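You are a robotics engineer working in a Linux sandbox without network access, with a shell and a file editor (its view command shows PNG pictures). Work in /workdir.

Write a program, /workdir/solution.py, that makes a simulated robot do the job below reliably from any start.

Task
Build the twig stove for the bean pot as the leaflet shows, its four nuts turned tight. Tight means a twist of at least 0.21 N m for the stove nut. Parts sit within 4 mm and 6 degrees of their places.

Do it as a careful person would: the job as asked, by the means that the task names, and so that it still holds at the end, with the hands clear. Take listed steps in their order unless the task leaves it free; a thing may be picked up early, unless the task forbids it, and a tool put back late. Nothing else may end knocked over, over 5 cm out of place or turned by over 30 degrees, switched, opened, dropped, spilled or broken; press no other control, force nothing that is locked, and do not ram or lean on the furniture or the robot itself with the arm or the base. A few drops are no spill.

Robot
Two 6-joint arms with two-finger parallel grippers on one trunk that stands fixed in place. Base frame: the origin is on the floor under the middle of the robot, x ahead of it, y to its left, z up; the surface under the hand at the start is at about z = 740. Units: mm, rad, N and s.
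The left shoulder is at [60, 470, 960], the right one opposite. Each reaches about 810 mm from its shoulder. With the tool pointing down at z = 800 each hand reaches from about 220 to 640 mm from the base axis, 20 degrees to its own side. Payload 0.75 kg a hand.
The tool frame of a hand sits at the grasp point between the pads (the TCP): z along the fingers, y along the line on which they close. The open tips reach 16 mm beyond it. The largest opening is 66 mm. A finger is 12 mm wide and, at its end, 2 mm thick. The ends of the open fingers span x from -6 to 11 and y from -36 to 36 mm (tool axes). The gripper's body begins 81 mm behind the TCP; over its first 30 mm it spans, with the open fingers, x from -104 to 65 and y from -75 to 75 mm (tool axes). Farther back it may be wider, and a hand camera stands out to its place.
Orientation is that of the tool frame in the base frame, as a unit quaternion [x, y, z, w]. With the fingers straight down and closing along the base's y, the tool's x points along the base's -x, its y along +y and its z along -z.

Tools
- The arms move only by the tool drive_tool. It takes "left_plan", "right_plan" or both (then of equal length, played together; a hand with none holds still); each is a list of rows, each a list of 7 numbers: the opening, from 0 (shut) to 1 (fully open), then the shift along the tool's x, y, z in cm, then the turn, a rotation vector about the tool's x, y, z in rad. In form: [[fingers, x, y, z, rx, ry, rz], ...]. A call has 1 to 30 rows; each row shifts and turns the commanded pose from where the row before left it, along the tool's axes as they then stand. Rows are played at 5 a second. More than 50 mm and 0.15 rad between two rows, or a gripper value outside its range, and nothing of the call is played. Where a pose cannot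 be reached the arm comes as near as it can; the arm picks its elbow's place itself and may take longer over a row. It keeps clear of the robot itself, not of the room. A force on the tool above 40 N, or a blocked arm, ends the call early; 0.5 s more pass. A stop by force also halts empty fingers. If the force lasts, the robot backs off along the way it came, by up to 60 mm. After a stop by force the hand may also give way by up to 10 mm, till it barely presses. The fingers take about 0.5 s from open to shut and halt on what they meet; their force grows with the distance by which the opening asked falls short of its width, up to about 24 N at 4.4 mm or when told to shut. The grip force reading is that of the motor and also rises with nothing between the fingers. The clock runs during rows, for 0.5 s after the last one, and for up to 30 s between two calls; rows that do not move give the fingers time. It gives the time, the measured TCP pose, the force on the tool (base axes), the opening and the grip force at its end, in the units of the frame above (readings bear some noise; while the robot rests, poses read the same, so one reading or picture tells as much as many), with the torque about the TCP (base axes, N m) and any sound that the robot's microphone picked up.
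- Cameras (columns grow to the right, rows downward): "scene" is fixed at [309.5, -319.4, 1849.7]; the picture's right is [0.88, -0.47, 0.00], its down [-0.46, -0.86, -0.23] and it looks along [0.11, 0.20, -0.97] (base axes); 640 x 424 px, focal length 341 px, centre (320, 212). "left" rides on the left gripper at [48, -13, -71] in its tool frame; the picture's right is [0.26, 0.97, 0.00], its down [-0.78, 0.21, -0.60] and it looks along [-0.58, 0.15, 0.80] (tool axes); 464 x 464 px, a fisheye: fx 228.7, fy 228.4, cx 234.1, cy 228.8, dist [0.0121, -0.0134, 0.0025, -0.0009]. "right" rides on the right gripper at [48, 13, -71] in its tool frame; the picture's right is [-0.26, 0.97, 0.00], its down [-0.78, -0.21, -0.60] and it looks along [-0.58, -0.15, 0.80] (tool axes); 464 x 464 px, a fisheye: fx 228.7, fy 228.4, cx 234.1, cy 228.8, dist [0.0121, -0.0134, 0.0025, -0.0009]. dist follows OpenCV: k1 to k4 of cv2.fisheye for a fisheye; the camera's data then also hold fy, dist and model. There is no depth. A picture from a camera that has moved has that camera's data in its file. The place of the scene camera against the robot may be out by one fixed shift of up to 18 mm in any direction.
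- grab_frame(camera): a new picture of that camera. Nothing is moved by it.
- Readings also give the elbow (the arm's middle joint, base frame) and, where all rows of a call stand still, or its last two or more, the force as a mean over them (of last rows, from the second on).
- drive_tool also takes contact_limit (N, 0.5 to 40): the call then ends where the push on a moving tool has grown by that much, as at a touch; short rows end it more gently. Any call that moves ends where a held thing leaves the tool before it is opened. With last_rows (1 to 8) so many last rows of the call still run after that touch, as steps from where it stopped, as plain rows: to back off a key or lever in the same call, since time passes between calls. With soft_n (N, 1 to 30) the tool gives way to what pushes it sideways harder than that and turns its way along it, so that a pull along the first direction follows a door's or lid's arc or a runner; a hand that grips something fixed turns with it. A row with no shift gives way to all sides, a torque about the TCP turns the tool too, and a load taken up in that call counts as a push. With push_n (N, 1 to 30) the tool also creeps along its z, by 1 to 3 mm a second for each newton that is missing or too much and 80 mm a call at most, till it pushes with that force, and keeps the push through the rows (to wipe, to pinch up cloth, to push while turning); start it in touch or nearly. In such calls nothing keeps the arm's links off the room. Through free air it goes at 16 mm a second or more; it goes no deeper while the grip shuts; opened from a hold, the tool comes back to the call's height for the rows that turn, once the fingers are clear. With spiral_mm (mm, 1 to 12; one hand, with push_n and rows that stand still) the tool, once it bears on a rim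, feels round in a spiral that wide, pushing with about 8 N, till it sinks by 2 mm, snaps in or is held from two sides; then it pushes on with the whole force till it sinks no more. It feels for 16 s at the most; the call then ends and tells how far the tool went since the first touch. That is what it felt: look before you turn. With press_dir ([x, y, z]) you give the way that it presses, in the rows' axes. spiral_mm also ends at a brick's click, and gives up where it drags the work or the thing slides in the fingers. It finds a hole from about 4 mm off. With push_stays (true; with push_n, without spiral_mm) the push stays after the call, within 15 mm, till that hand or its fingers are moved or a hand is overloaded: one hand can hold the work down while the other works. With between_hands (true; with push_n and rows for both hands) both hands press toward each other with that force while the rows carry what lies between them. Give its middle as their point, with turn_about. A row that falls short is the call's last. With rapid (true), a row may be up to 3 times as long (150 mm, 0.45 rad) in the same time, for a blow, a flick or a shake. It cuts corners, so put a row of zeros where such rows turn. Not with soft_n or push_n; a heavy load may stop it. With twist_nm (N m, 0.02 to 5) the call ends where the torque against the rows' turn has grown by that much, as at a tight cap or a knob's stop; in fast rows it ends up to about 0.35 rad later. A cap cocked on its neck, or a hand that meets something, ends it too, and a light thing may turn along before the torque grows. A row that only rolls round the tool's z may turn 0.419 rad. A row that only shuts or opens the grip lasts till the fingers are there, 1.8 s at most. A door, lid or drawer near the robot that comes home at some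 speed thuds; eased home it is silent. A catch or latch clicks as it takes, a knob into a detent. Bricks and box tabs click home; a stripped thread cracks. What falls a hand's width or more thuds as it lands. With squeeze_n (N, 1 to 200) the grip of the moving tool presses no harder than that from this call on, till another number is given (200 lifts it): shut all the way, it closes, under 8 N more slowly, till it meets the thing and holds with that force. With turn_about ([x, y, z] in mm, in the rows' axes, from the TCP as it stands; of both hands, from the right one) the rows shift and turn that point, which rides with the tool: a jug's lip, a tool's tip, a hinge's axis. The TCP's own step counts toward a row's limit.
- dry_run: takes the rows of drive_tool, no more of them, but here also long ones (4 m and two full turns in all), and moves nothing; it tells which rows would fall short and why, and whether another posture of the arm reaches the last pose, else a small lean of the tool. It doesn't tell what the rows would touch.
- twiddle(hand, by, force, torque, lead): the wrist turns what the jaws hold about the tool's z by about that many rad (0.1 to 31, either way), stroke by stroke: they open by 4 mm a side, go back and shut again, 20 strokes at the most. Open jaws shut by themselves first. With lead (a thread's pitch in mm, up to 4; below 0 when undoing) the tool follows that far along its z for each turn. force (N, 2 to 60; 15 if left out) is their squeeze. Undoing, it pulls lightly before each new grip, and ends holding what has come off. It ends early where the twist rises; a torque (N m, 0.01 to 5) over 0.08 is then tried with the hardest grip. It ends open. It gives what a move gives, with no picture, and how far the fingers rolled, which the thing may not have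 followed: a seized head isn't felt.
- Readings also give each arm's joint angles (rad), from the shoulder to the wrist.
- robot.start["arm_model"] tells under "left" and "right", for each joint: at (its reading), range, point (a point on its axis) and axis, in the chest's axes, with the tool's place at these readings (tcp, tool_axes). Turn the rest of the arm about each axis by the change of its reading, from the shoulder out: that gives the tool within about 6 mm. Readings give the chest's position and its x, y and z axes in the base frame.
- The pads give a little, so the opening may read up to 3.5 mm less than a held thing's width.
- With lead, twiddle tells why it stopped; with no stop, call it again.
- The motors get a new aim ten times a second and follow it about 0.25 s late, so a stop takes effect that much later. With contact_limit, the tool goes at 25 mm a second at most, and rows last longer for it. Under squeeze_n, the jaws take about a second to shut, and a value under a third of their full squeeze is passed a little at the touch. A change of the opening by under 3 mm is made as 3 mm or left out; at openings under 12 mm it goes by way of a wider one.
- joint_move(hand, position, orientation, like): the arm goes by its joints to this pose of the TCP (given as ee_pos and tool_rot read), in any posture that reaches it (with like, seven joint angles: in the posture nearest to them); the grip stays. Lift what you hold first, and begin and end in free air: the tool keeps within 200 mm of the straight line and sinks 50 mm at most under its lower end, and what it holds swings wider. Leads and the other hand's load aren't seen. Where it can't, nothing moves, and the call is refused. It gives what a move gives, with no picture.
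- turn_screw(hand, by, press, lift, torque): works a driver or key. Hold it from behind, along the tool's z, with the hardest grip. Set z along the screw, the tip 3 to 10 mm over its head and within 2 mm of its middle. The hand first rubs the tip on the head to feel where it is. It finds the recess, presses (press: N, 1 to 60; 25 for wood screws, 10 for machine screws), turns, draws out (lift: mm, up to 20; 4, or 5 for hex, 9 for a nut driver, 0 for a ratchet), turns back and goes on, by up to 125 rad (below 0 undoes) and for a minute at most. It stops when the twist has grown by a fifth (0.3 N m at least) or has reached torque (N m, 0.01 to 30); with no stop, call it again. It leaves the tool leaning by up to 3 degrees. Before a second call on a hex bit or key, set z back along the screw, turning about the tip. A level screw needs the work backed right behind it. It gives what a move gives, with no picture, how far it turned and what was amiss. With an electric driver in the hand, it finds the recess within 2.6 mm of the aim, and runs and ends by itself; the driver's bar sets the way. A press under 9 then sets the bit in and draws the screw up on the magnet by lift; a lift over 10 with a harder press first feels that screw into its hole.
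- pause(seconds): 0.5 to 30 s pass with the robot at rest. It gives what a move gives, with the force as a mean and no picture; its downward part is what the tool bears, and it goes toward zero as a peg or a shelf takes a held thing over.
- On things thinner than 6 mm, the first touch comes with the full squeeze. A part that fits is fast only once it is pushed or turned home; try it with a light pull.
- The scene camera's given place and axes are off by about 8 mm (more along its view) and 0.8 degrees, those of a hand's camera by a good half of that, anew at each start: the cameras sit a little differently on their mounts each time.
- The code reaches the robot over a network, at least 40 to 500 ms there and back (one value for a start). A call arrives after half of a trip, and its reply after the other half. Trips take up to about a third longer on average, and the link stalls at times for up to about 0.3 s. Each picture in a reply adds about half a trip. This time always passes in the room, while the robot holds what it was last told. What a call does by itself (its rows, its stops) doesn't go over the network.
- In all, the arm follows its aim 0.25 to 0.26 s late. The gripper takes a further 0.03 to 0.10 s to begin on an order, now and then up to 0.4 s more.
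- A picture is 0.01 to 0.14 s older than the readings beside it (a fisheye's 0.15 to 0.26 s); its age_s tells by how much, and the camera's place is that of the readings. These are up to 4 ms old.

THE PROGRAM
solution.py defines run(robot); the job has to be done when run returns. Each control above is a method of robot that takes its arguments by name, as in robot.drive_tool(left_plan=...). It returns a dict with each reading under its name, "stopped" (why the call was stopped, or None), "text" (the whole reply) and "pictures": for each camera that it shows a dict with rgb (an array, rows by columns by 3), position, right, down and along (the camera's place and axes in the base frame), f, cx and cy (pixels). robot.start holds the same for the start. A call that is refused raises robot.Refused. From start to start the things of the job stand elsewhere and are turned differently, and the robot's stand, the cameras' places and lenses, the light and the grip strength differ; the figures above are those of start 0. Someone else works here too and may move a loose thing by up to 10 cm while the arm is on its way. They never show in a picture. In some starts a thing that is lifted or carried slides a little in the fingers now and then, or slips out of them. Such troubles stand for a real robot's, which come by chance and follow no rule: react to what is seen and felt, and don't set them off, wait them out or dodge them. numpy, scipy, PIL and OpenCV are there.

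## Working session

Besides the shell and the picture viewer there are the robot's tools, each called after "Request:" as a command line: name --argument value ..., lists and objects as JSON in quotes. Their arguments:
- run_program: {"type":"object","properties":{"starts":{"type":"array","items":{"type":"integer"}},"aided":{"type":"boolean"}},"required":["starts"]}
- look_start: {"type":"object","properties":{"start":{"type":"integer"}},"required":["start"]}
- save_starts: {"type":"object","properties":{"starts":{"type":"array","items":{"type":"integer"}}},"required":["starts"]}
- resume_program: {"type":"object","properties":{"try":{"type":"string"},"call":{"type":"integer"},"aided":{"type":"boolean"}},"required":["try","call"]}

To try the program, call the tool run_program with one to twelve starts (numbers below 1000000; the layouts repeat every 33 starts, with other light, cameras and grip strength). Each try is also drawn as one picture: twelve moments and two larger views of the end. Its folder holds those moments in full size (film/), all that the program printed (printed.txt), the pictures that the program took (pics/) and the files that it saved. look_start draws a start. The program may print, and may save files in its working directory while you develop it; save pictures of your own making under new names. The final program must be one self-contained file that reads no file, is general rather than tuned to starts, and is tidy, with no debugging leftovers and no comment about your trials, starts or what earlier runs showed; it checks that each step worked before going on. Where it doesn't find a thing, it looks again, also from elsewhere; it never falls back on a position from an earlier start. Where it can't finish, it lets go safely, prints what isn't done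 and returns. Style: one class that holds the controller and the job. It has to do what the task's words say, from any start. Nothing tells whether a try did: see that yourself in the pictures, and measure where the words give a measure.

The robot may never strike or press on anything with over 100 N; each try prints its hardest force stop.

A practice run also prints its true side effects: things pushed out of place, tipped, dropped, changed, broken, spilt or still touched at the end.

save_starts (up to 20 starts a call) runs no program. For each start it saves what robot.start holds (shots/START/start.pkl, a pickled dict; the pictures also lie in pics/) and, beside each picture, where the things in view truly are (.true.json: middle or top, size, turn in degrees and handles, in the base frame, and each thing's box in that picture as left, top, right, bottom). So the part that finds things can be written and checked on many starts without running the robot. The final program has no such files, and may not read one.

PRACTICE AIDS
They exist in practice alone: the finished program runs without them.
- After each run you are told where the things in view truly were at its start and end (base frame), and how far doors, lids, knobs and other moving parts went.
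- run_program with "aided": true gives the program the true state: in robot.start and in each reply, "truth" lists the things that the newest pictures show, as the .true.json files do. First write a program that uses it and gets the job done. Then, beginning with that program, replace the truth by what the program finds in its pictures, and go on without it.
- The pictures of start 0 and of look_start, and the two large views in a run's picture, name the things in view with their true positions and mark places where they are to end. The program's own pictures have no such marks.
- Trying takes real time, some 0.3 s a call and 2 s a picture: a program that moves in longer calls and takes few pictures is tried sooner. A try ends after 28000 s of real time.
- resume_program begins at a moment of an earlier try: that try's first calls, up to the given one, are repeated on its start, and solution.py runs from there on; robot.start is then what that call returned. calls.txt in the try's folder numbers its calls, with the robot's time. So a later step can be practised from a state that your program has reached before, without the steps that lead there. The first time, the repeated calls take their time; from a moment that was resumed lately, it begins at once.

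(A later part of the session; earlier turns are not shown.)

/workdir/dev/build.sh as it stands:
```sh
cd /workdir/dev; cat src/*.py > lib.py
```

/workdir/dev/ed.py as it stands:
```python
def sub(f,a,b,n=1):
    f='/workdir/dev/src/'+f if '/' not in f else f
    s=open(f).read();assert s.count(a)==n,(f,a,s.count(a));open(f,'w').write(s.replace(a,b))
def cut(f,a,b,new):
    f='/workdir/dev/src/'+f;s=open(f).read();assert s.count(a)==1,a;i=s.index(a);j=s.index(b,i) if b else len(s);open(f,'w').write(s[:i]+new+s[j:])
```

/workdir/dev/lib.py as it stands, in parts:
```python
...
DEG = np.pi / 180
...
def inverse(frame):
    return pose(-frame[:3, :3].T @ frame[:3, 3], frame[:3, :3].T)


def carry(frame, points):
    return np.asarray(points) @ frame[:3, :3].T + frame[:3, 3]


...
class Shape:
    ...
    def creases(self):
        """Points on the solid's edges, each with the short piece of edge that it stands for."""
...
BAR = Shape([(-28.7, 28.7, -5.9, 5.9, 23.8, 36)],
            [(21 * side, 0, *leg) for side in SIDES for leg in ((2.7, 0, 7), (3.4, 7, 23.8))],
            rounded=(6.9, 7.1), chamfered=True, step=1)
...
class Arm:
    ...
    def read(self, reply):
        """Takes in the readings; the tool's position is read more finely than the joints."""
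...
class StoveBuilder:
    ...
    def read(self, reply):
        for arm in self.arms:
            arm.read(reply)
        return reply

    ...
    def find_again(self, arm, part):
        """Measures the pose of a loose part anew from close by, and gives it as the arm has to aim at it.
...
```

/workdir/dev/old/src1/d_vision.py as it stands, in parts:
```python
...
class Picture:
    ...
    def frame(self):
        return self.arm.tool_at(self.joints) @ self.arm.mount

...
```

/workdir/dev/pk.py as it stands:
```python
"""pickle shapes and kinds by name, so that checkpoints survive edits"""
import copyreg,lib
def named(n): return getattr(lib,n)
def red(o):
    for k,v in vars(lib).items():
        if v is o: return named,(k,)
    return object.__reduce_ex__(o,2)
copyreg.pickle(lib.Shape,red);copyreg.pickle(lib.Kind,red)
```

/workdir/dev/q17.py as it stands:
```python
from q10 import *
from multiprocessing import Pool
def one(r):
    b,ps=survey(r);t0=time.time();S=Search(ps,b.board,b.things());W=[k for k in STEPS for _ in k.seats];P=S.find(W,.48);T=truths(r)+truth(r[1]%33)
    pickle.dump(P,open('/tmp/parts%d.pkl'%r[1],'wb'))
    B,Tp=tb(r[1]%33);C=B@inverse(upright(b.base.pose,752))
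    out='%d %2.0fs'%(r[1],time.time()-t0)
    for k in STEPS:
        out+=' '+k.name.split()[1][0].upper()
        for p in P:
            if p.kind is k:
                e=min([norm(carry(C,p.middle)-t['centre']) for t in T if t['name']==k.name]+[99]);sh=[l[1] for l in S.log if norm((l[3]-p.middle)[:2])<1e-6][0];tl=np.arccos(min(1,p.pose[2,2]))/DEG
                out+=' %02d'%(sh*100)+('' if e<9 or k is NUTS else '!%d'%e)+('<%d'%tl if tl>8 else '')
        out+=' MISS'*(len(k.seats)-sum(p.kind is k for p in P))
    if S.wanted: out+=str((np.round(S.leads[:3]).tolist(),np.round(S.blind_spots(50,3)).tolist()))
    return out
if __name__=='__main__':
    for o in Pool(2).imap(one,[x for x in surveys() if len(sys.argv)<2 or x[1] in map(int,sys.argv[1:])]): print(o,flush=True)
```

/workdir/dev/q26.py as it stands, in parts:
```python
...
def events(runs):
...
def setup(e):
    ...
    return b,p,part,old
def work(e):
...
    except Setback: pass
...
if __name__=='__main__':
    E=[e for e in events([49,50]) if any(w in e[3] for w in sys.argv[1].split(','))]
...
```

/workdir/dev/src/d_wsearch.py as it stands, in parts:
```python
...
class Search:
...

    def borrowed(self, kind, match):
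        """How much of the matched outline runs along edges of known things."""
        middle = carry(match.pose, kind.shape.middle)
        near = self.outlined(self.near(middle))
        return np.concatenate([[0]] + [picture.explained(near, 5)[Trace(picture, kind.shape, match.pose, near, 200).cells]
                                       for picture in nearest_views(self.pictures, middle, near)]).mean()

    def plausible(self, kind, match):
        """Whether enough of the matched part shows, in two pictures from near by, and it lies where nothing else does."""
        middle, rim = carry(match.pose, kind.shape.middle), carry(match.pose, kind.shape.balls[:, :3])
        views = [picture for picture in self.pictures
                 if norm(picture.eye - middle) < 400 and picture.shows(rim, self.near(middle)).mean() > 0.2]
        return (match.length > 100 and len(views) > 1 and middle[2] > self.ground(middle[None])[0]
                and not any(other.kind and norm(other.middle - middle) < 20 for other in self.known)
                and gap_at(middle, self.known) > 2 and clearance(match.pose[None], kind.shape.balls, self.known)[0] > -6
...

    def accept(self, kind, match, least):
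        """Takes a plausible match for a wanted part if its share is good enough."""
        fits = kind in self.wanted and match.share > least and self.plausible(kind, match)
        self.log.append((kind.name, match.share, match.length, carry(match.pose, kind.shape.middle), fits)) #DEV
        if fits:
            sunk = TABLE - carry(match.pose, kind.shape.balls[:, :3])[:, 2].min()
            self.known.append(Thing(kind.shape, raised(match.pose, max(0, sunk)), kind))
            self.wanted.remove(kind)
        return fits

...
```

```bash
cd /workdir/dev; cat > /tmp/e.py <<'E'
from ed import sub,cut
sub('d_wsearch.py',"self.known)[0] > -6)","self.known)[0] > -6\n                and not (kind.small and match.share - 0.4 * self.borrowed(kind, match) < 0.39))")
sub('d_wsearch.py',", fits, self.borrowed(kind, match) if match.share > 0.44 else 0))",", fits))")
s=open('q17.py').read().split('\n');open('q17.py','w').write('\n'.join(l for l in s if 'borrowed' not in l))
s=open('q26.py').read();a=s.index('def work(e)');b=s.index("if __name__")
open('q26.py','w').write(s[:a]+'''def work(e):
    b,p,part,old=setup(e);b.look=lambda arm:p;N=[];b.note=lambda *a:N.append(a);g=part.pose;f=p.frame
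    try: b.find_again(p.arm,part)
    except Setback: pass
    old=p.frame@inverse(f)@old
    def rel(T): return '%5.1f %5.1f %5.1f'%(carry(T,part.shape.creases[0])[:,2].min()-752,np.arcsin(T[2,0])/DEG,np.arcsin(T[2,1])/DEG)
    return '%s %4d %-11s| guess %s | old %.2f %s | new %.2f %4.1f %s dxy %s'%(e[0],e[1],e[3],rel(g),e[4],rel(old),N[-1][2],N[-1][4],rel(part.pose),(part.middle-carry(old,part.shape.middle))[:2].round(1))
'''+s[b:])
E
python - < /tmp/e.py; sh build.sh; python q26.py bar 40; echo; cat > /tmp/e.py <<'E'
from q26 import *
BAR.chamfered=False
for e in events([49,50]):
    if 'bar' in e[3]: print(work(e)[80:])
E
python - < /tmp/e.py; python q26.py wall,front 60 | cut -c1-14,82-170 | paste - -
```

```text
(49, 34)   49 twig bar   | guess  -1.0  -2.3  75.9 | old 0.69   2.1  -1.3  82.5 | new 0.68 26.6   2.7   0.9  83.0 dxy [ 0.2 -0. ]
(49, 34)   66 twig bar   | guess  20.7   1.6 -14.2 | old 0.63  15.7   4.3 -13.2 | new 0.63  8.0  15.8   4.5 -13.9 dxy [0.2 0.1]
(49, 34)   88 twig bar   | guess  -0.2   0.1  80.3 | old 0.70   0.4  -0.6  83.8 | new 0.66  9.0   0.6   1.1  84.5 dxy [ 0.1 -0.1]
(50, 34)   39 twig bar   | guess  -0.2  -0.5  89.4 | old 0.74  -2.3   0.7  82.2 | new 0.71 28.8  -1.8   0.3  81.6 dxy [-0.   0.1]
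(50, 34)   57 twig bar   | guess   0.3   0.1  89.8 | old 0.68   0.1   1.2  88.6 | new 0.71  1.5   0.2   0.3  88.3 dxy [ 0.  -0.3]
(50, 34)  897 twig bar   | guess   0.2   1.2  88.3 | old 0.66   2.9  -2.9  87.1 | new 0.69  7.3   3.9  -1.6  88.4 dxy [-0.  -0.2]
(50, 35) 1152 twig bar   | guess -11.8 -15.9   0.8 | old 0.68  -6.6  -2.0  -1.1 | new 0.71 20.8  -6.5  -1.0   6.4 dxy [ 0.1 -2.4]
(50, 35) 1162 twig bar   | guess  -1.0   0.9  89.0 | old 0.64  -9.2   0.8  87.3 | new 0.62 29.2  -1.9  -0.5  82.4 dxy [3.6 3.7]
(50, 35) 1173 twig bar   | guess -11.8  18.7  70.4 | old 0.69 -10.6  17.5  67.9 | new 0.69 29.3 -10.9  19.6  66.1 dxy [-0.4  0.2]
(50, 35) 1191 twig bar   | guess  -0.3  -0.1  89.9 | old 0.73   1.7  -0.5  89.4 | new 0.71  4.2   2.5   0.1  89.7 dxy [-0.1 -0.1]
(50, 35) 1194 twig bar   | guess   3.4   0.0  89.7 | old 0.66   6.1  -1.9  87.5 | new 0.67 14.9   1.6   0.3  84.2 dxy [ 2.3 -3.6]
(50, 35) 1213 twig bar   | guess  -0.2   0.1  89.9 | old 0.67  -4.7  -3.6  85.8 | new 0.65  6.0  -2.1  -1.2  86.5 dxy [ 0.5 -0.2]
(50, 35) 1215 twig bar   | guess  -2.3  -3.1  86.3 | old 0.69  -6.6  -5.9  83.9 | new 0.65  1.2  -2.9  -2.1  86.1 dxy [ 0.8 -0.5]
(50, 35) 1234 twig bar   | guess  -0.3   0.1  89.9 | old 0.87  -5.7  -0.7  88.8 | new 0.68 18.8  -0.7  -4.9  84.1 dxy [ 4.8 -1. ]
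(50, 35) 1243 twig bar   | guess  -6.2   2.9   1.3 | old 0.79 -25.2  -1.5   2.8 | new 0.37  9.5  -6.2   2.9   1.3 dxy [-6.6 -4.1]
(50, 35) 1252 twig bar   | guess   0.1   3.6  86.3 | old 0.74  -1.4  -1.2  85.2 | new 0.65 11.3  -0.4  -0.9  87.0 dxy [ 0.1 -0.4]
(50, 44)  821 twig bar   | guess -12.8   9.9  59.6 | old 0.75 -14.7   8.8  57.9 | new 0.72  5.5 -14.1  10.2  58.3 dxy [-0.2 -0.2]

| new 0.69 28.8   2.8   0.7  83.3 dxy [ 0.2 -0.1]
| new 0.71  7.5  16.0   4.0 -15.3 dxy [ 0.6 -0.1]
| new 0.64  9.4   0.5   1.1  84.6 dxy [ 0.1 -0.1]
| new 0.58  4.0  -1.2   0.2  86.7 dxy [0.  0.9]
| new 0.63  9.7   0.8  -1.1  85.6 dxy [0.6 0.1]
| new 0.70  6.4   4.7  -0.7  88.8 dxy [-0.2 -0.2]
| new 0.71 19.0  -6.7  -2.1   6.4 dxy [-0.  -2.3]
| new 0.56  9.8  -0.4   3.2  85.4 dxy [3.6 4.7]
| new 0.55 24.1  -9.9  23.7  64.4 dxy [-0.9  0.8]
| new 0.62  9.9   2.9   2.4  87.1 dxy [-0.4 -0.2]
| new 0.69 11.6   1.7   0.5  84.9 dxy [ 2.3 -3.5]
| new 0.61  7.4  -3.2  -2.6  86.2 dxy [ 0.4 -0.1]
| new 0.66 36.8   0.9   4.0  82.4 dxy [ 2.7 -1.8]
| new 0.58  3.6  -2.2  -2.0  87.3 dxy [ 2.3 -0.6]
| new 0.63  6.7 -18.2  -2.8  -0.0 dxy [ -5.7 -10.3]
| new 0.63 13.6  -0.9  -1.0  86.2 dxy [0. 0.]
| new 0.66 11.5 -11.8  12.8  60.4 dxy [-0.3 -0.7]
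(49, 37)  210  new 0.52  3.1   0.7   0.1  -1.6 dxy [-0.6 -0.3]	(49, 37)  239  new 0.52  3.4   0.9   0.4  -1.8 dxy [-1.1 -0.1]
(49, 37)  250  new 0.63  2.8   1.2   0.2  -2.3 dxy [-0.8 -0.1]	(49, 37)  261  new 0.59  7.1   0.5   0.1  -1.7 dxy [-5.4  8.5]
(49, 37)  290  new 0.56  1.3  19.4   0.1   0.7 dxy [-10.1  -3.1]	(49, 37)  330  new 0.64  1.5  30.0   0.4  -0.2 dxy [-3.5 -7.4]
(49, 37)  394  new 0.80 14.4 -19.1  40.6 -11.7 dxy [-2.6  1.5]	(49, 37)  407  new 0.54  2.4  -5.7  -0.6  -2.4 dxy [-1.7  0.8]
(49, 42)  253  new 0.56  0.7  -1.5   0.1  -2.1 dxy [-0.1  4.1]	(49, 42)  284  new 0.53  3.2  -1.3   0.0  -3.1 dxy [-0.4  5.4]
(49, 42)  376  new 0.46  2.1  -1.8   0.1  -1.7 dxy [-3.9  2.5]	(49, 42)  500  new 0.34  4.0  -3.7   2.1  -2.1 dxy [ 3.  -2.9]
(49, 42)  509  new 0.28  3.9  -0.5   0.6  -0.3 dxy [-0.4 -6.7]	(49, 42)  522  new 0.26  2.2   1.3   0.8   4.2 dxy [5.9 1.7]
(49, 42)  531  new 0.33  2.3   4.0   1.6  -4.2 dxy [1.7 5.4]	(49, 43)  253  new 0.64  1.6  -1.0  -0.7  -2.2 dxy [-0.7 -0.2]
(49, 43)  279  new 0.67  1.4  -1.2  -0.5  -2.3 dxy [-1.  -0.4]	(49, 43)  306  new 0.61  1.8  -1.6  -0.2  -2.1 dxy [-0.8 -0.2]
(49, 43)  336  new 0.60  0.4  -1.0  -0.1  -1.7 dxy [-0.8 -0.2]	(49, 51)  198  new 0.59  0.4   1.9   0.3  -2.8 dxy [-1.   1.4]
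(49, 51)  226  new 0.55  3.3   2.2   0.3  -3.1 dxy [-2.   2.5]	(49, 51)  251  new 0.64  3.7   2.3   0.4  -3.4 dxy [-7.1  1.6]
(49, 51)  310  new 0.62  3.4   2.3   0.4  -2.5 dxy [ 0.1 -0. ]	(50, 34)  269  new 0.60  3.1   1.9  -0.0  -2.9 dxy [-2.5 -0.4]
(50, 34)  327  new 0.65  8.6   2.3   0.1  -3.8 dxy [0. 0.]	(50, 34)  357  new 0.62  5.4   2.0  -0.3  -3.1 dxy [ 3.  -0.3]
(50, 34)  382  new 0.57  3.2   2.1   0.0  -2.8 dxy [0.7 0.3]	(50, 35)  317  new 0.72  1.1   1.4   0.4  -2.4 dxy [4.2 2.9]
(50, 35)  346  new 0.68  0.7  20.1   0.2  -0.3 dxy [6.1 4.2]	(50, 35)  362  new 0.54  2.9  20.7   0.2  -0.8 dxy [-0.6 -3.6]
(50, 35)  601  new 0.58  7.4  20.4  -0.2   1.6 dxy [-4.4 -3.9]	(50, 35)  629  new 0.71  4.6   1.1   0.5  -4.5 dxy [-0.8 -0.3]
(50, 35)  656  new 0.79  8.1   1.4   0.1  -4.3 dxy [ 0.1 -0.1]	(50, 35)  686  new 0.78  5.7   1.0   0.1  -5.1 dxy [-0.1 -0.1]
(50, 37)  296  new 0.53  3.4   0.1  -0.9  -1.9 dxy [-0.8 -0.2]	(50, 37)  315  new 0.38  6.3  -2.8   1.7  -7.6 dxy [-6.  -8.4]
(50, 37)  404  new 0.52  1.4   1.6   0.4  -2.1 dxy [0.9 0.6]	(50, 37)  443  new 0.58  4.6   2.0   0.6  -2.8 dxy [-0.4  0.1]
(50, 37)  481  new 0.63 12.8 -12.1  -0.1  -9.6 dxy [-2.5 -0.2]	(50, 37)  494  new 0.19  9.0  -3.6  -2.4   8.4 dxy [-1.4 -5.2]
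(50, 37)  912  new 0.45 24.9   3.4  -1.6  -3.0 dxy [-5.  -1.5]	(50, 37)  948  new 0.58  8.0  -0.2   0.0   4.2 dxy [2.4 4.1]
(50, 37)  950  new 0.44 10.2  -2.0  -3.3  -0.3 dxy [-4.4 -2.6]	(50, 37) 1041  new 0.61  5.5  -0.4   0.1  -3.0 dxy [-0.7 -0.5]
(50, 42)  256  new 0.57 16.3  -0.8   0.0  -5.2 dxy [-1.7 -0.1]	(50, 42)  284  new 0.53  2.0  -0.8   0.2  -2.9 dxy [ 1.2 -0.3]
(50, 42)  311  new 0.51  2.7  -0.8   0.0  -2.7 dxy [ 9.6 -1.4]	(50, 42)  334  new 0.54  0.8  -0.4   0.1  -1.8 dxy [-0.7 -0.1]
(50, 44)  247  new 0.68  0.3  -0.1  -0.0  -2.1 dxy [-0.1 -0.2]	(50, 44)  274  new 0.63  1.7   0.1  -0.0  -2.7 dxy [1.5 0. ]
(50, 44)  324  new 0.71  4.2  -0.2  -0.2  -2.1 dxy [ 0.  -0.2]	(50, 44)  353  new 0.59  0.6  19.8   0.0   0.2 dxy [-4.2 -1.1]
(50, 44)  383  new 0.69  2.2  -0.3  -0.1  -3.9 dxy [-0.4 -0.1]	
```

```bash
cd /workdir/dev; ls; wc -l src/*.py; cat build.sh; cat stub_full.py; cat dv.py
```

```text
__pycache__
an.py
arms10_11.pkl
arms10_2.pkl
arms10_29.pkl
b0.py
b1.pkl
b1.py
build.sh
c1.py
common.py
dv.py
ed.py
ex.py
f1.py
f2.py
geo.py
k1.py
l.sh
lg.py
lib.py
m1.py
m2.py
m3.py
mv.py
old
pk.py
q1.py
q10.py
q11.py
q12.py
q13.py
q14.py
q15.py
q16.py
q17.py
q18.py
q19.py
q2.py
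q20.py
q21.py
q22.py
q23.py
q24.py
q25.py
q26.py
q3.py
q4.py
q5.py
q6.py
q7.py
q8.py
q9.py
s1.py
s2.py
sm.py
src
st.py
stub_full.py
stub_part.py
t0.py
t1.py
tr.py
v.py
z.py
   115 src/a_head.py
   202 src/b_shape.py
   153 src/c_parts.py
   286 src/d_vision.py
   140 src/d_wsearch.py
   231 src/e_arm.py
    59 src/f_calib.py
   259 src/g_robot.py
   111 src/h_find.py
   141 src/h_plan.py
   228 src/i_handle.py
   171 src/j_job.py
  2096 total
cd /workdir/dev; cat src/*.py > lib.py
import sys,time
sys.path.insert(0,'/workdir/dev')
from dv import *
import lib
lib.print=lambda *a:None
Dev.MOST=12
def run(robot):
    try: Dev(robot).build()
    except SystemExit as x: print(x)
"""development wrapper: logging, checkpoints"""
import os
os.environ['OPENBLAS_NUM_THREADS']='1'
import pickle,time,sys,traceback
import numpy as np
np.set_printoptions(precision=2,suppress=True,linewidth=200)
from lib import *
import pk
class Tap:
    def __init__(s,robot): s._r=robot;s.start=robot.start;s.Refused=robot.Refused;s.n=0;s.last=robot.start;s.truth=robot.start.get('truth');s.f=open('replies.pkl','wb');s.data=None
    def __getattr__(s,k):
        def call(**kw):
            s.n+=1;r=getattr(s._r,k)(**kw)
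            if 'left_ee_pos' in r: s.last=r
            if r.get('truth'): s.truth=r['truth']
            if k=='grab_frame': s.data=list(r['pictures'].values())[0]
            pickle.dump((s.n,k,kw,{a:b for a,b in r.items() if a!='pictures'}),s.f);s.f.flush()
            return r
        return call
def extra(r):
    return ' / '.join(l for l in r['text'].split('\n') if not l.startswith(('time:','chest','left_','right_')) and 'joints allow' not in l)
class Dev(StoveBuilder):
    def __init__(s,robot):
        s._log=open('log.txt','w');s._np=0;os.makedirs('looks',exist_ok=True);s._mv=open('moves.pkl','wb');s._mk=open('marks.pkl','wb')
        super().__init__(Tap(robot))
    def note(s,*a):
        print('[%d %.0f]'%(s.robot.n,s.robot.last['time']),*[round(float(x),2) if isinstance(x,(float,np.floating)) else x for x in a],file=s._log,flush=True)
        if a[0]=='SETBACK':
            s._sb=getattr(s,'_sb',0)+1
            if s._sb>s.MOST: raise SystemExit('too many setbacks')
    MOST=7
    def say(s,*a): s.note('*',*a)
    def keep(s,p):
        p.n=s.robot.n
        pickle.dump(dict(data=s.robot.data,side=p.arm.side,joints=p.joints,width=p.arm.width,errors=p.arm.errors,mount=p.arm.mount,truth=s.robot.truth),open('looks/%04d.pkl'%s.robot.n,'wb'))
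    def mark(s,p,shape,m):
        pickle.dump((p.n,shape,inverse(p.frame)@m.pose,m.share),s._mk);s._mk.flush()
    def read(s,r):
        super().read(r)
        pickle.dump((s.robot.n,[(a.command,a.joints,a.lead,a.width,a.force) for a in s.arms]),s._mv);s._mv.flush()
        if s.robot.n and extra(r): s.note('TEXT',extra(r))
        return r
    def checkpoint(s,name):
        pickle.dump({k:v for k,v in s.__dict__.items() if k[0]!='_' and k!='robot'},open('ck_%d.pkl'%s.robot.n,'wb'));s.note('CHECKPOINT',name)
    def restore(s,path):
        s.__dict__.update(pickle.load(open('/workdir/runs/'+path,'rb')));s.robot.n=int(path.split('_')[-1][:-4]);s.read(s.robot.start)
        for a in s.arms:
            if not hasattr(a,'target'): a.target=a.joints;a.trim=np.zeros(3);a.lead=np.zeros(6)

    def go_on(s,upto=None):
        todo=[k for k in STEPS[:upto] for _ in range(len(k.seats)-sum(p.fitted for p in s.parts if p.kind is k))]
        print([k.name for k in s.assemble(todo)]);s.persist(s.finish,4)
```

```bash
cd /workdir/dev; cat src/a_head.py src/b_shape.py
```

```text
"""Builds the twig stove with two arms, guided by the hand cameras.

Lengths are in mm and angles in rad. A pose is a 4 x 4 matrix that takes points of a frame into
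its parent's; a small change of pose is six numbers, a shift and a rotation vector.
"""
import itertools
from functools import cached_property

import cv2
import numpy as np
from scipy.linalg import block_diag
from scipy.optimize import linear_sum_assignment
from scipy.spatial.transform import Rotation

cv2.setNumThreads(1)

DEG = np.pi / 180
X, Y, Z = np.eye(3)
DOWN = np.diag([-1.0, 1, -1])


# ------------------------------------------------------------------------------------- poses

def pose(place=(0, 0, 0), turn=None):
    result = np.eye(4)
    result[:3, 3] = place
    if turn is not None:
        result[:3, :3] = turn
    return result


def poses(places, turns):
    result = np.tile(np.eye(4), (len(places), 1, 1))
    result[:, :3, 3], result[:, :3, :3] = places, turns
    return result


def rotation(vector):
    return cv2.Rodrigues(np.asarray(vector, float))[0]


def rotation_vector(matrix):
    return Rotation.from_matrix(matrix[:3, :3]).as_rotvec()


def turned(vector):
    return pose(turn=rotation(vector))


def inverse(frame):
    return pose(-frame[:3, :3].T @ frame[:3, 3], frame[:3, :3].T)


def carry(frame, points):
    return np.asarray(points) @ frame[:3, :3].T + frame[:3, 3]


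def carry_all(frames, points):
    return points @ frames[:, :3, :3].transpose(0, 2, 1) + frames[:, None, :3, 3]


def from_change(change):
    return pose(change[:3], rotation(change[3:]))


def to_change(frame):
    return np.r_[frame[:3, 3], rotation_vector(frame)]


def raised(frame, height, up=Z):
    return pose(height * up) @ frame


def upright(frame, height):
    """The frame set level at this height."""
    return pose((*frame[:2, 3], height), rotation(Z * np.arctan2(frame[1, 0], frame[0, 0])))


def spins(count):
    """So many evenly spread turns about the z axis."""
    return np.array([turned(Z * 2 * np.pi * index / count) for index in range(count)])


def grid(x0, x1, y0, y1, step):
    return np.array([(x, y, 0) for x in np.arange(x0, x1 + 1, step) for y in np.arange(y0, y1 + 1, step)], float)


def between(start, end, shares):
    """Poses on the straight way from one pose to another."""
    twist = rotation_vector(end @ inverse(start))
    return np.array([pose(start[:3, 3] + share * (end - start)[:3, 3], rotation(share * twist) @ start[:3, :3])
                     for share in shares])


def norm(vectors):
    return np.linalg.norm(vectors, axis=-1)


def unit(vectors):
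    return vectors / (norm(vectors)[..., None] + 1e-12)


def adjoint(frame):
    """Takes a small change of pose from a frame into its parent."""
    result = np.kron(np.eye(2), frame[:3, :3])
    result[:3, 3:] = np.cross(frame[:3, 3], frame[:3, :3].T).T
    return result


def doubt(shift, turn, about=None):
    """Covariance of a pose; shift (mm) and turn (degrees) are deviations in the frame `about`."""
    spread = np.diag(np.r_[np.ones(3) * shift, np.ones(3) * turn * DEG] ** 2)
    return spread if about is None else adjoint(about) @ spread @ adjoint(about).T
def show(frame): return (to_change(frame) / [1, 1, 1, DEG, DEG, DEG]).round(1) #DEV

# ------------------------------------------------------------------------------------ shapes

class Shape:
    """A solid of boxes (x0, x1, y0, y1, z0, z1) and rods (x, y, radius, z0, z1), less bores.

    Bores are given like rods. Rings (centre, axis, radius) are further outlines on its faces.
    Between the two heights `rounded` it shows no edges; if `chamfered`, only its silhouette counts close by.
    """

    def __init__(self, boxes=(), rods=(), bores=(), rings=(), rounded=(0, 0), chamfered=False, step=2.5):
        boxes = np.sort(np.array(boxes, float).reshape(-1, 3, 2))
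        self.low, self.high = boxes[..., 0], boxes[..., 1]
        self.rods = np.array(rods, float).reshape(-1, 5)
        self.bores = np.array(bores, float).reshape(-1, 5)
        self.rings, self.rounded, self.chamfered, self.step = rings, rounded, chamfered, step
        corners = [self.low, self.high]
        for x, y, radius, z0, z1 in self.rods:
            corners.append([[x - radius, y - radius, z0], [x + radius, y + radius, z1]])
        corners = np.vstack(corners)
        self.bounds = np.array([corners.min(0), corners.max(0)])
        self.middle = self.bounds.mean(0)
        self.radius = norm(self.bounds[1] - self.middle)

    @staticmethod
    def _rod_distance(points, rods):
        across = np.hypot(points[:, None, 0] - rods[:, 0], points[:, None, 1] - rods[:, 1]) - rods[:, 2]
        along = np.maximum(rods[:, 3] - points[:, None, 2], points[:, None, 2] - rods[:, 4])
        outside = np.hypot(np.maximum(across, 0), np.maximum(along, 0))
        return (outside + np.minimum(np.maximum(across, along), 0)).min(1, initial=1e6)

    def distance(self, points):
        """Distance of each point from the surface, below zero inside."""
        beyond = np.maximum(self.low - points[:, None], points[:, None] - self.high)
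        boxes = norm(np.maximum(beyond, 0)) + np.minimum(beyond.max(2), 0)
        solid = np.minimum(boxes.min(1, initial=1e6), self._rod_distance(points, self.rods))
        return np.maximum(solid, -self._rod_distance(points, self.bores))

    def _line(self, start, end):
        count = max(1, round(norm(end - start) / self.step))
        share = (np.arange(count)[:, None] + 0.5) / count
        return start + share * (end - start), np.tile((end - start) / count, (count, 1))

    def _circle(self, centre, axis, radius):
        count = max(12, round(2 * np.pi * radius / self.step))
        angle = np.arange(count)[:, None] * 2 * np.pi / count
        first = np.roll(axis, 1)
        outward = np.cos(angle) * first + np.sin(angle) * np.cross(axis, first)
        return centre + radius * outward, np.cross(axis, outward) * 2 * np.pi * radius / count, outward

    @cached_property
    def creases(self):
        """Points on the solid's edges, each with the short piece of edge that it stands for."""
        pieces = []
        for low, high in zip(self.low, self.high):
            for axis, first, second in itertools.product(range(3), (0, 1), (0, 1)):
                start = np.where(np.roll([0, first, second], axis), high, low)
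                end = np.where(np.roll([1, first, second], axis), high, low)
                points, runs = self._line(start, end)
                pieces.append((points, runs, np.tile(np.roll(Y, axis), (len(points), 1))))
        for x, y, radius, *heights in np.vstack([self.rods, self.bores]):
            pieces += [self._circle(np.array([x, y, z]), Z, radius) for z in heights]
        points, runs, first = (np.vstack(column) for column in zip(*pieces))
        second = np.cross(unit(runs), first)
        filled = sum(self.distance(points + a * first + b * second) < 0
                     for a, b in itertools.product((-0.2, 0.2), repeat=2))
        return points[filled % 2 == 1], runs[filled % 2 == 1]

    def outline(self, eye):
        """The edges, the rings that face this point, and the flanks of the rods as seen from it."""
        pieces = [self.creases] + [self._circle(centre, axis, radius)[:2] for centre, axis, radius in self.rings
                                   if abs(unit(eye - centre) @ axis) > 0.35]
        for x, y, radius, z0, z1 in self.rods:
            away = np.hypot(eye[0] - x, eye[1] - y)
            if away > 1.2 * radius:
                for side in (-1, 1):
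                    angle = np.arctan2(eye[1] - y, eye[0] - x) + side * np.arccos(radius / away)
                    foot = np.array([x + radius * np.cos(angle), y + radius * np.sin(angle), 0])
                    pieces.append(self._line(foot + z0 * Z, foot + z1 * Z))
        points, runs = (np.vstack(column) for column in zip(*pieces))
        sharp = (points[:, 2] <= self.rounded[0]) | (points[:, 2] >= self.rounded[1])
        if self.chamfered and norm(eye) < 165:
            sharp &= self.distance(points + unit(points - eye)) > -0.01
        return points[sharp], runs[sharp]

    @cached_property
    def balls(self):
        """Balls (x, y, z, radius) of no size along the edges, which stand for the solid on a move."""
        points = self.creases[0]
        points = points[np.unique(np.round(points / 7), axis=0, return_index=True)[1]]
        return np.c_[points, np.zeros(len(points))]

    @staticmethod
    def _through_circles(points, ways, rods):
        dx, dy = points[:, :1] - rods[:, 0], points[:, 1:2] - rods[:, 1]
        square = ways[:, :1] ** 2 + ways[:, 1:2] ** 2
        nearest = -(dx * ways[:, :1] + dy * ways[:, 1:2]) / square
        half = np.sqrt(np.maximum(nearest ** 2 - (dx * dx + dy * dy - rods[:, 2] ** 2) / square, 0))
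        return nearest - half, nearest + half

    @staticmethod
    def _through_slabs(points, ways, low, high):
        enter, leave = 0.0, np.inf
        for axis in range(points.shape[1]):
            first = (low[:, axis] - points[:, axis, None]) / ways[:, axis, None]
            second = (high[:, axis] - points[:, axis, None]) / ways[:, axis, None]
            enter = np.maximum(enter, np.minimum(first, second))
            leave = np.minimum(leave, np.maximum(first, second))
        return enter, leave

    def hides(self, points, eye, margin=-0.05):
        """Which points the solid, grown by the margin, hides from the eye."""
        ways = unit(eye - points) + 1e-9
        enter, leave = self._through_slabs(points, ways, self.bounds[:1] - margin, self.bounds[1:] + margin)
        hidden = (enter < leave)[:, 0]
        if not hidden.any():
            return hidden
        points, ways = points[hidden], ways[hidden]
        rods = self.rods + margin * np.array([0, 0, 1, -1, 1])
        box_in, box_out = self._through_slabs(points, ways, self.low - margin, self.high + margin)
        end_in, end_out = self._through_slabs(points[:, 2:], ways[:, 2:], rods[:, 3:4], rods[:, 4:])
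        rod_in, rod_out = self._through_circles(points, ways, rods)
        enter = np.hstack([box_in, np.maximum(end_in, rod_in)])
        leave = np.hstack([box_out, np.minimum(end_out, rod_out)])
        struck = (enter < leave) & (enter < norm(eye - points)[:, None])
        for bore in self.bores - margin * np.array([0, 0, 1, 0, 0]):
            bore_in, bore_out = self._through_circles(points, ways, bore[None])
            struck &= (enter < bore_in) | (leave > bore_out)
        hidden[hidden] = struck.any(1)
        return hidden


class Thing:
    """A shape at a pose. A part of the stove also has a kind."""

    def __init__(self, shape, frame, kind=None):
        self.shape, self.pose, self.kind, self.fitted = shape, frame, kind, False

    @property
    def middle(self):
        return carry(self.pose, self.shape.middle)


class Place:
    """Where a part can be put: a pose on the base, the top or the board.

    entry: the height over it at which the part begins to be guided
    fall: the height over it at which the part is let go
    onward: the effort of getting the part from here to its seat
    """

    def __init__(self, host, frame, entry=0.0, fall=0.0, onward=np.inf):
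        self.host, self.frame, self.entry, self.fall, self.onward = host, frame, entry, fall, onward

    @property
    def pose(self):
        return self.host.pose @ self.frame

    @property
    def up(self):
        return self.host.pose[:3, 2]

    def over(self, frames, height):
        return raised(frames, height, self.up)

    def bears_out(self, match):
        """Whether a match begun here shows a part that is here; one that has gone deep in can't be far off."""
        return match.share > 0.42 and match.surprise < 20 + self.entry / 2

    def has(self, part):
        """Whether the part sits here; a nut may still be up on its stud."""
        seen = inverse(self.pose) @ part.pose
        askew = min(norm(rotation_vector(seen @ fold)) for fold in part.kind.folds)
        return (norm(seen[:2, 3]) < 3.5 and -3.5 < seen[2, 3] < max(3.5, 1.2 * self.fall)
                and askew < (12 if part.kind.round else 4) * DEG)


def screened(points, eye, things):
    """Which of the points the things hide from the eye."""
    hidden = np.zeros(len(points), bool)
    for thing in things:
        back = inverse(thing.pose)
        hidden |= thing.shape.hides(carry(back, points), carry(back, eye), 0.7)
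    return hidden


def clearance(frames, balls, things, most=30.0):
    """For each frame, the least gap between the things and the balls that ride in that frame."""
    centres = carry_all(frames, balls[:, :3])
    radii = np.broadcast_to(balls[:, 3], centres.shape[:2])
    gaps = np.full(radii.shape, most)
    for thing in things:
        near = norm(centres - thing.middle) < thing.shape.radius + radii + gaps
        local = carry(inverse(thing.pose), centres[near])
        close = norm(local - np.clip(local, *thing.shape.bounds)) <= np.maximum(radii[near] + gaps[near], 0)
        near[near] = close
        gaps[near] = np.minimum(gaps[near], thing.shape.distance(local[close]) - radii[near])
    return gaps.min(1)


def gap_at(point, things):
    return min(thing.shape.distance(carry(inverse(thing.pose), [point]))[0] for thing in things)
```

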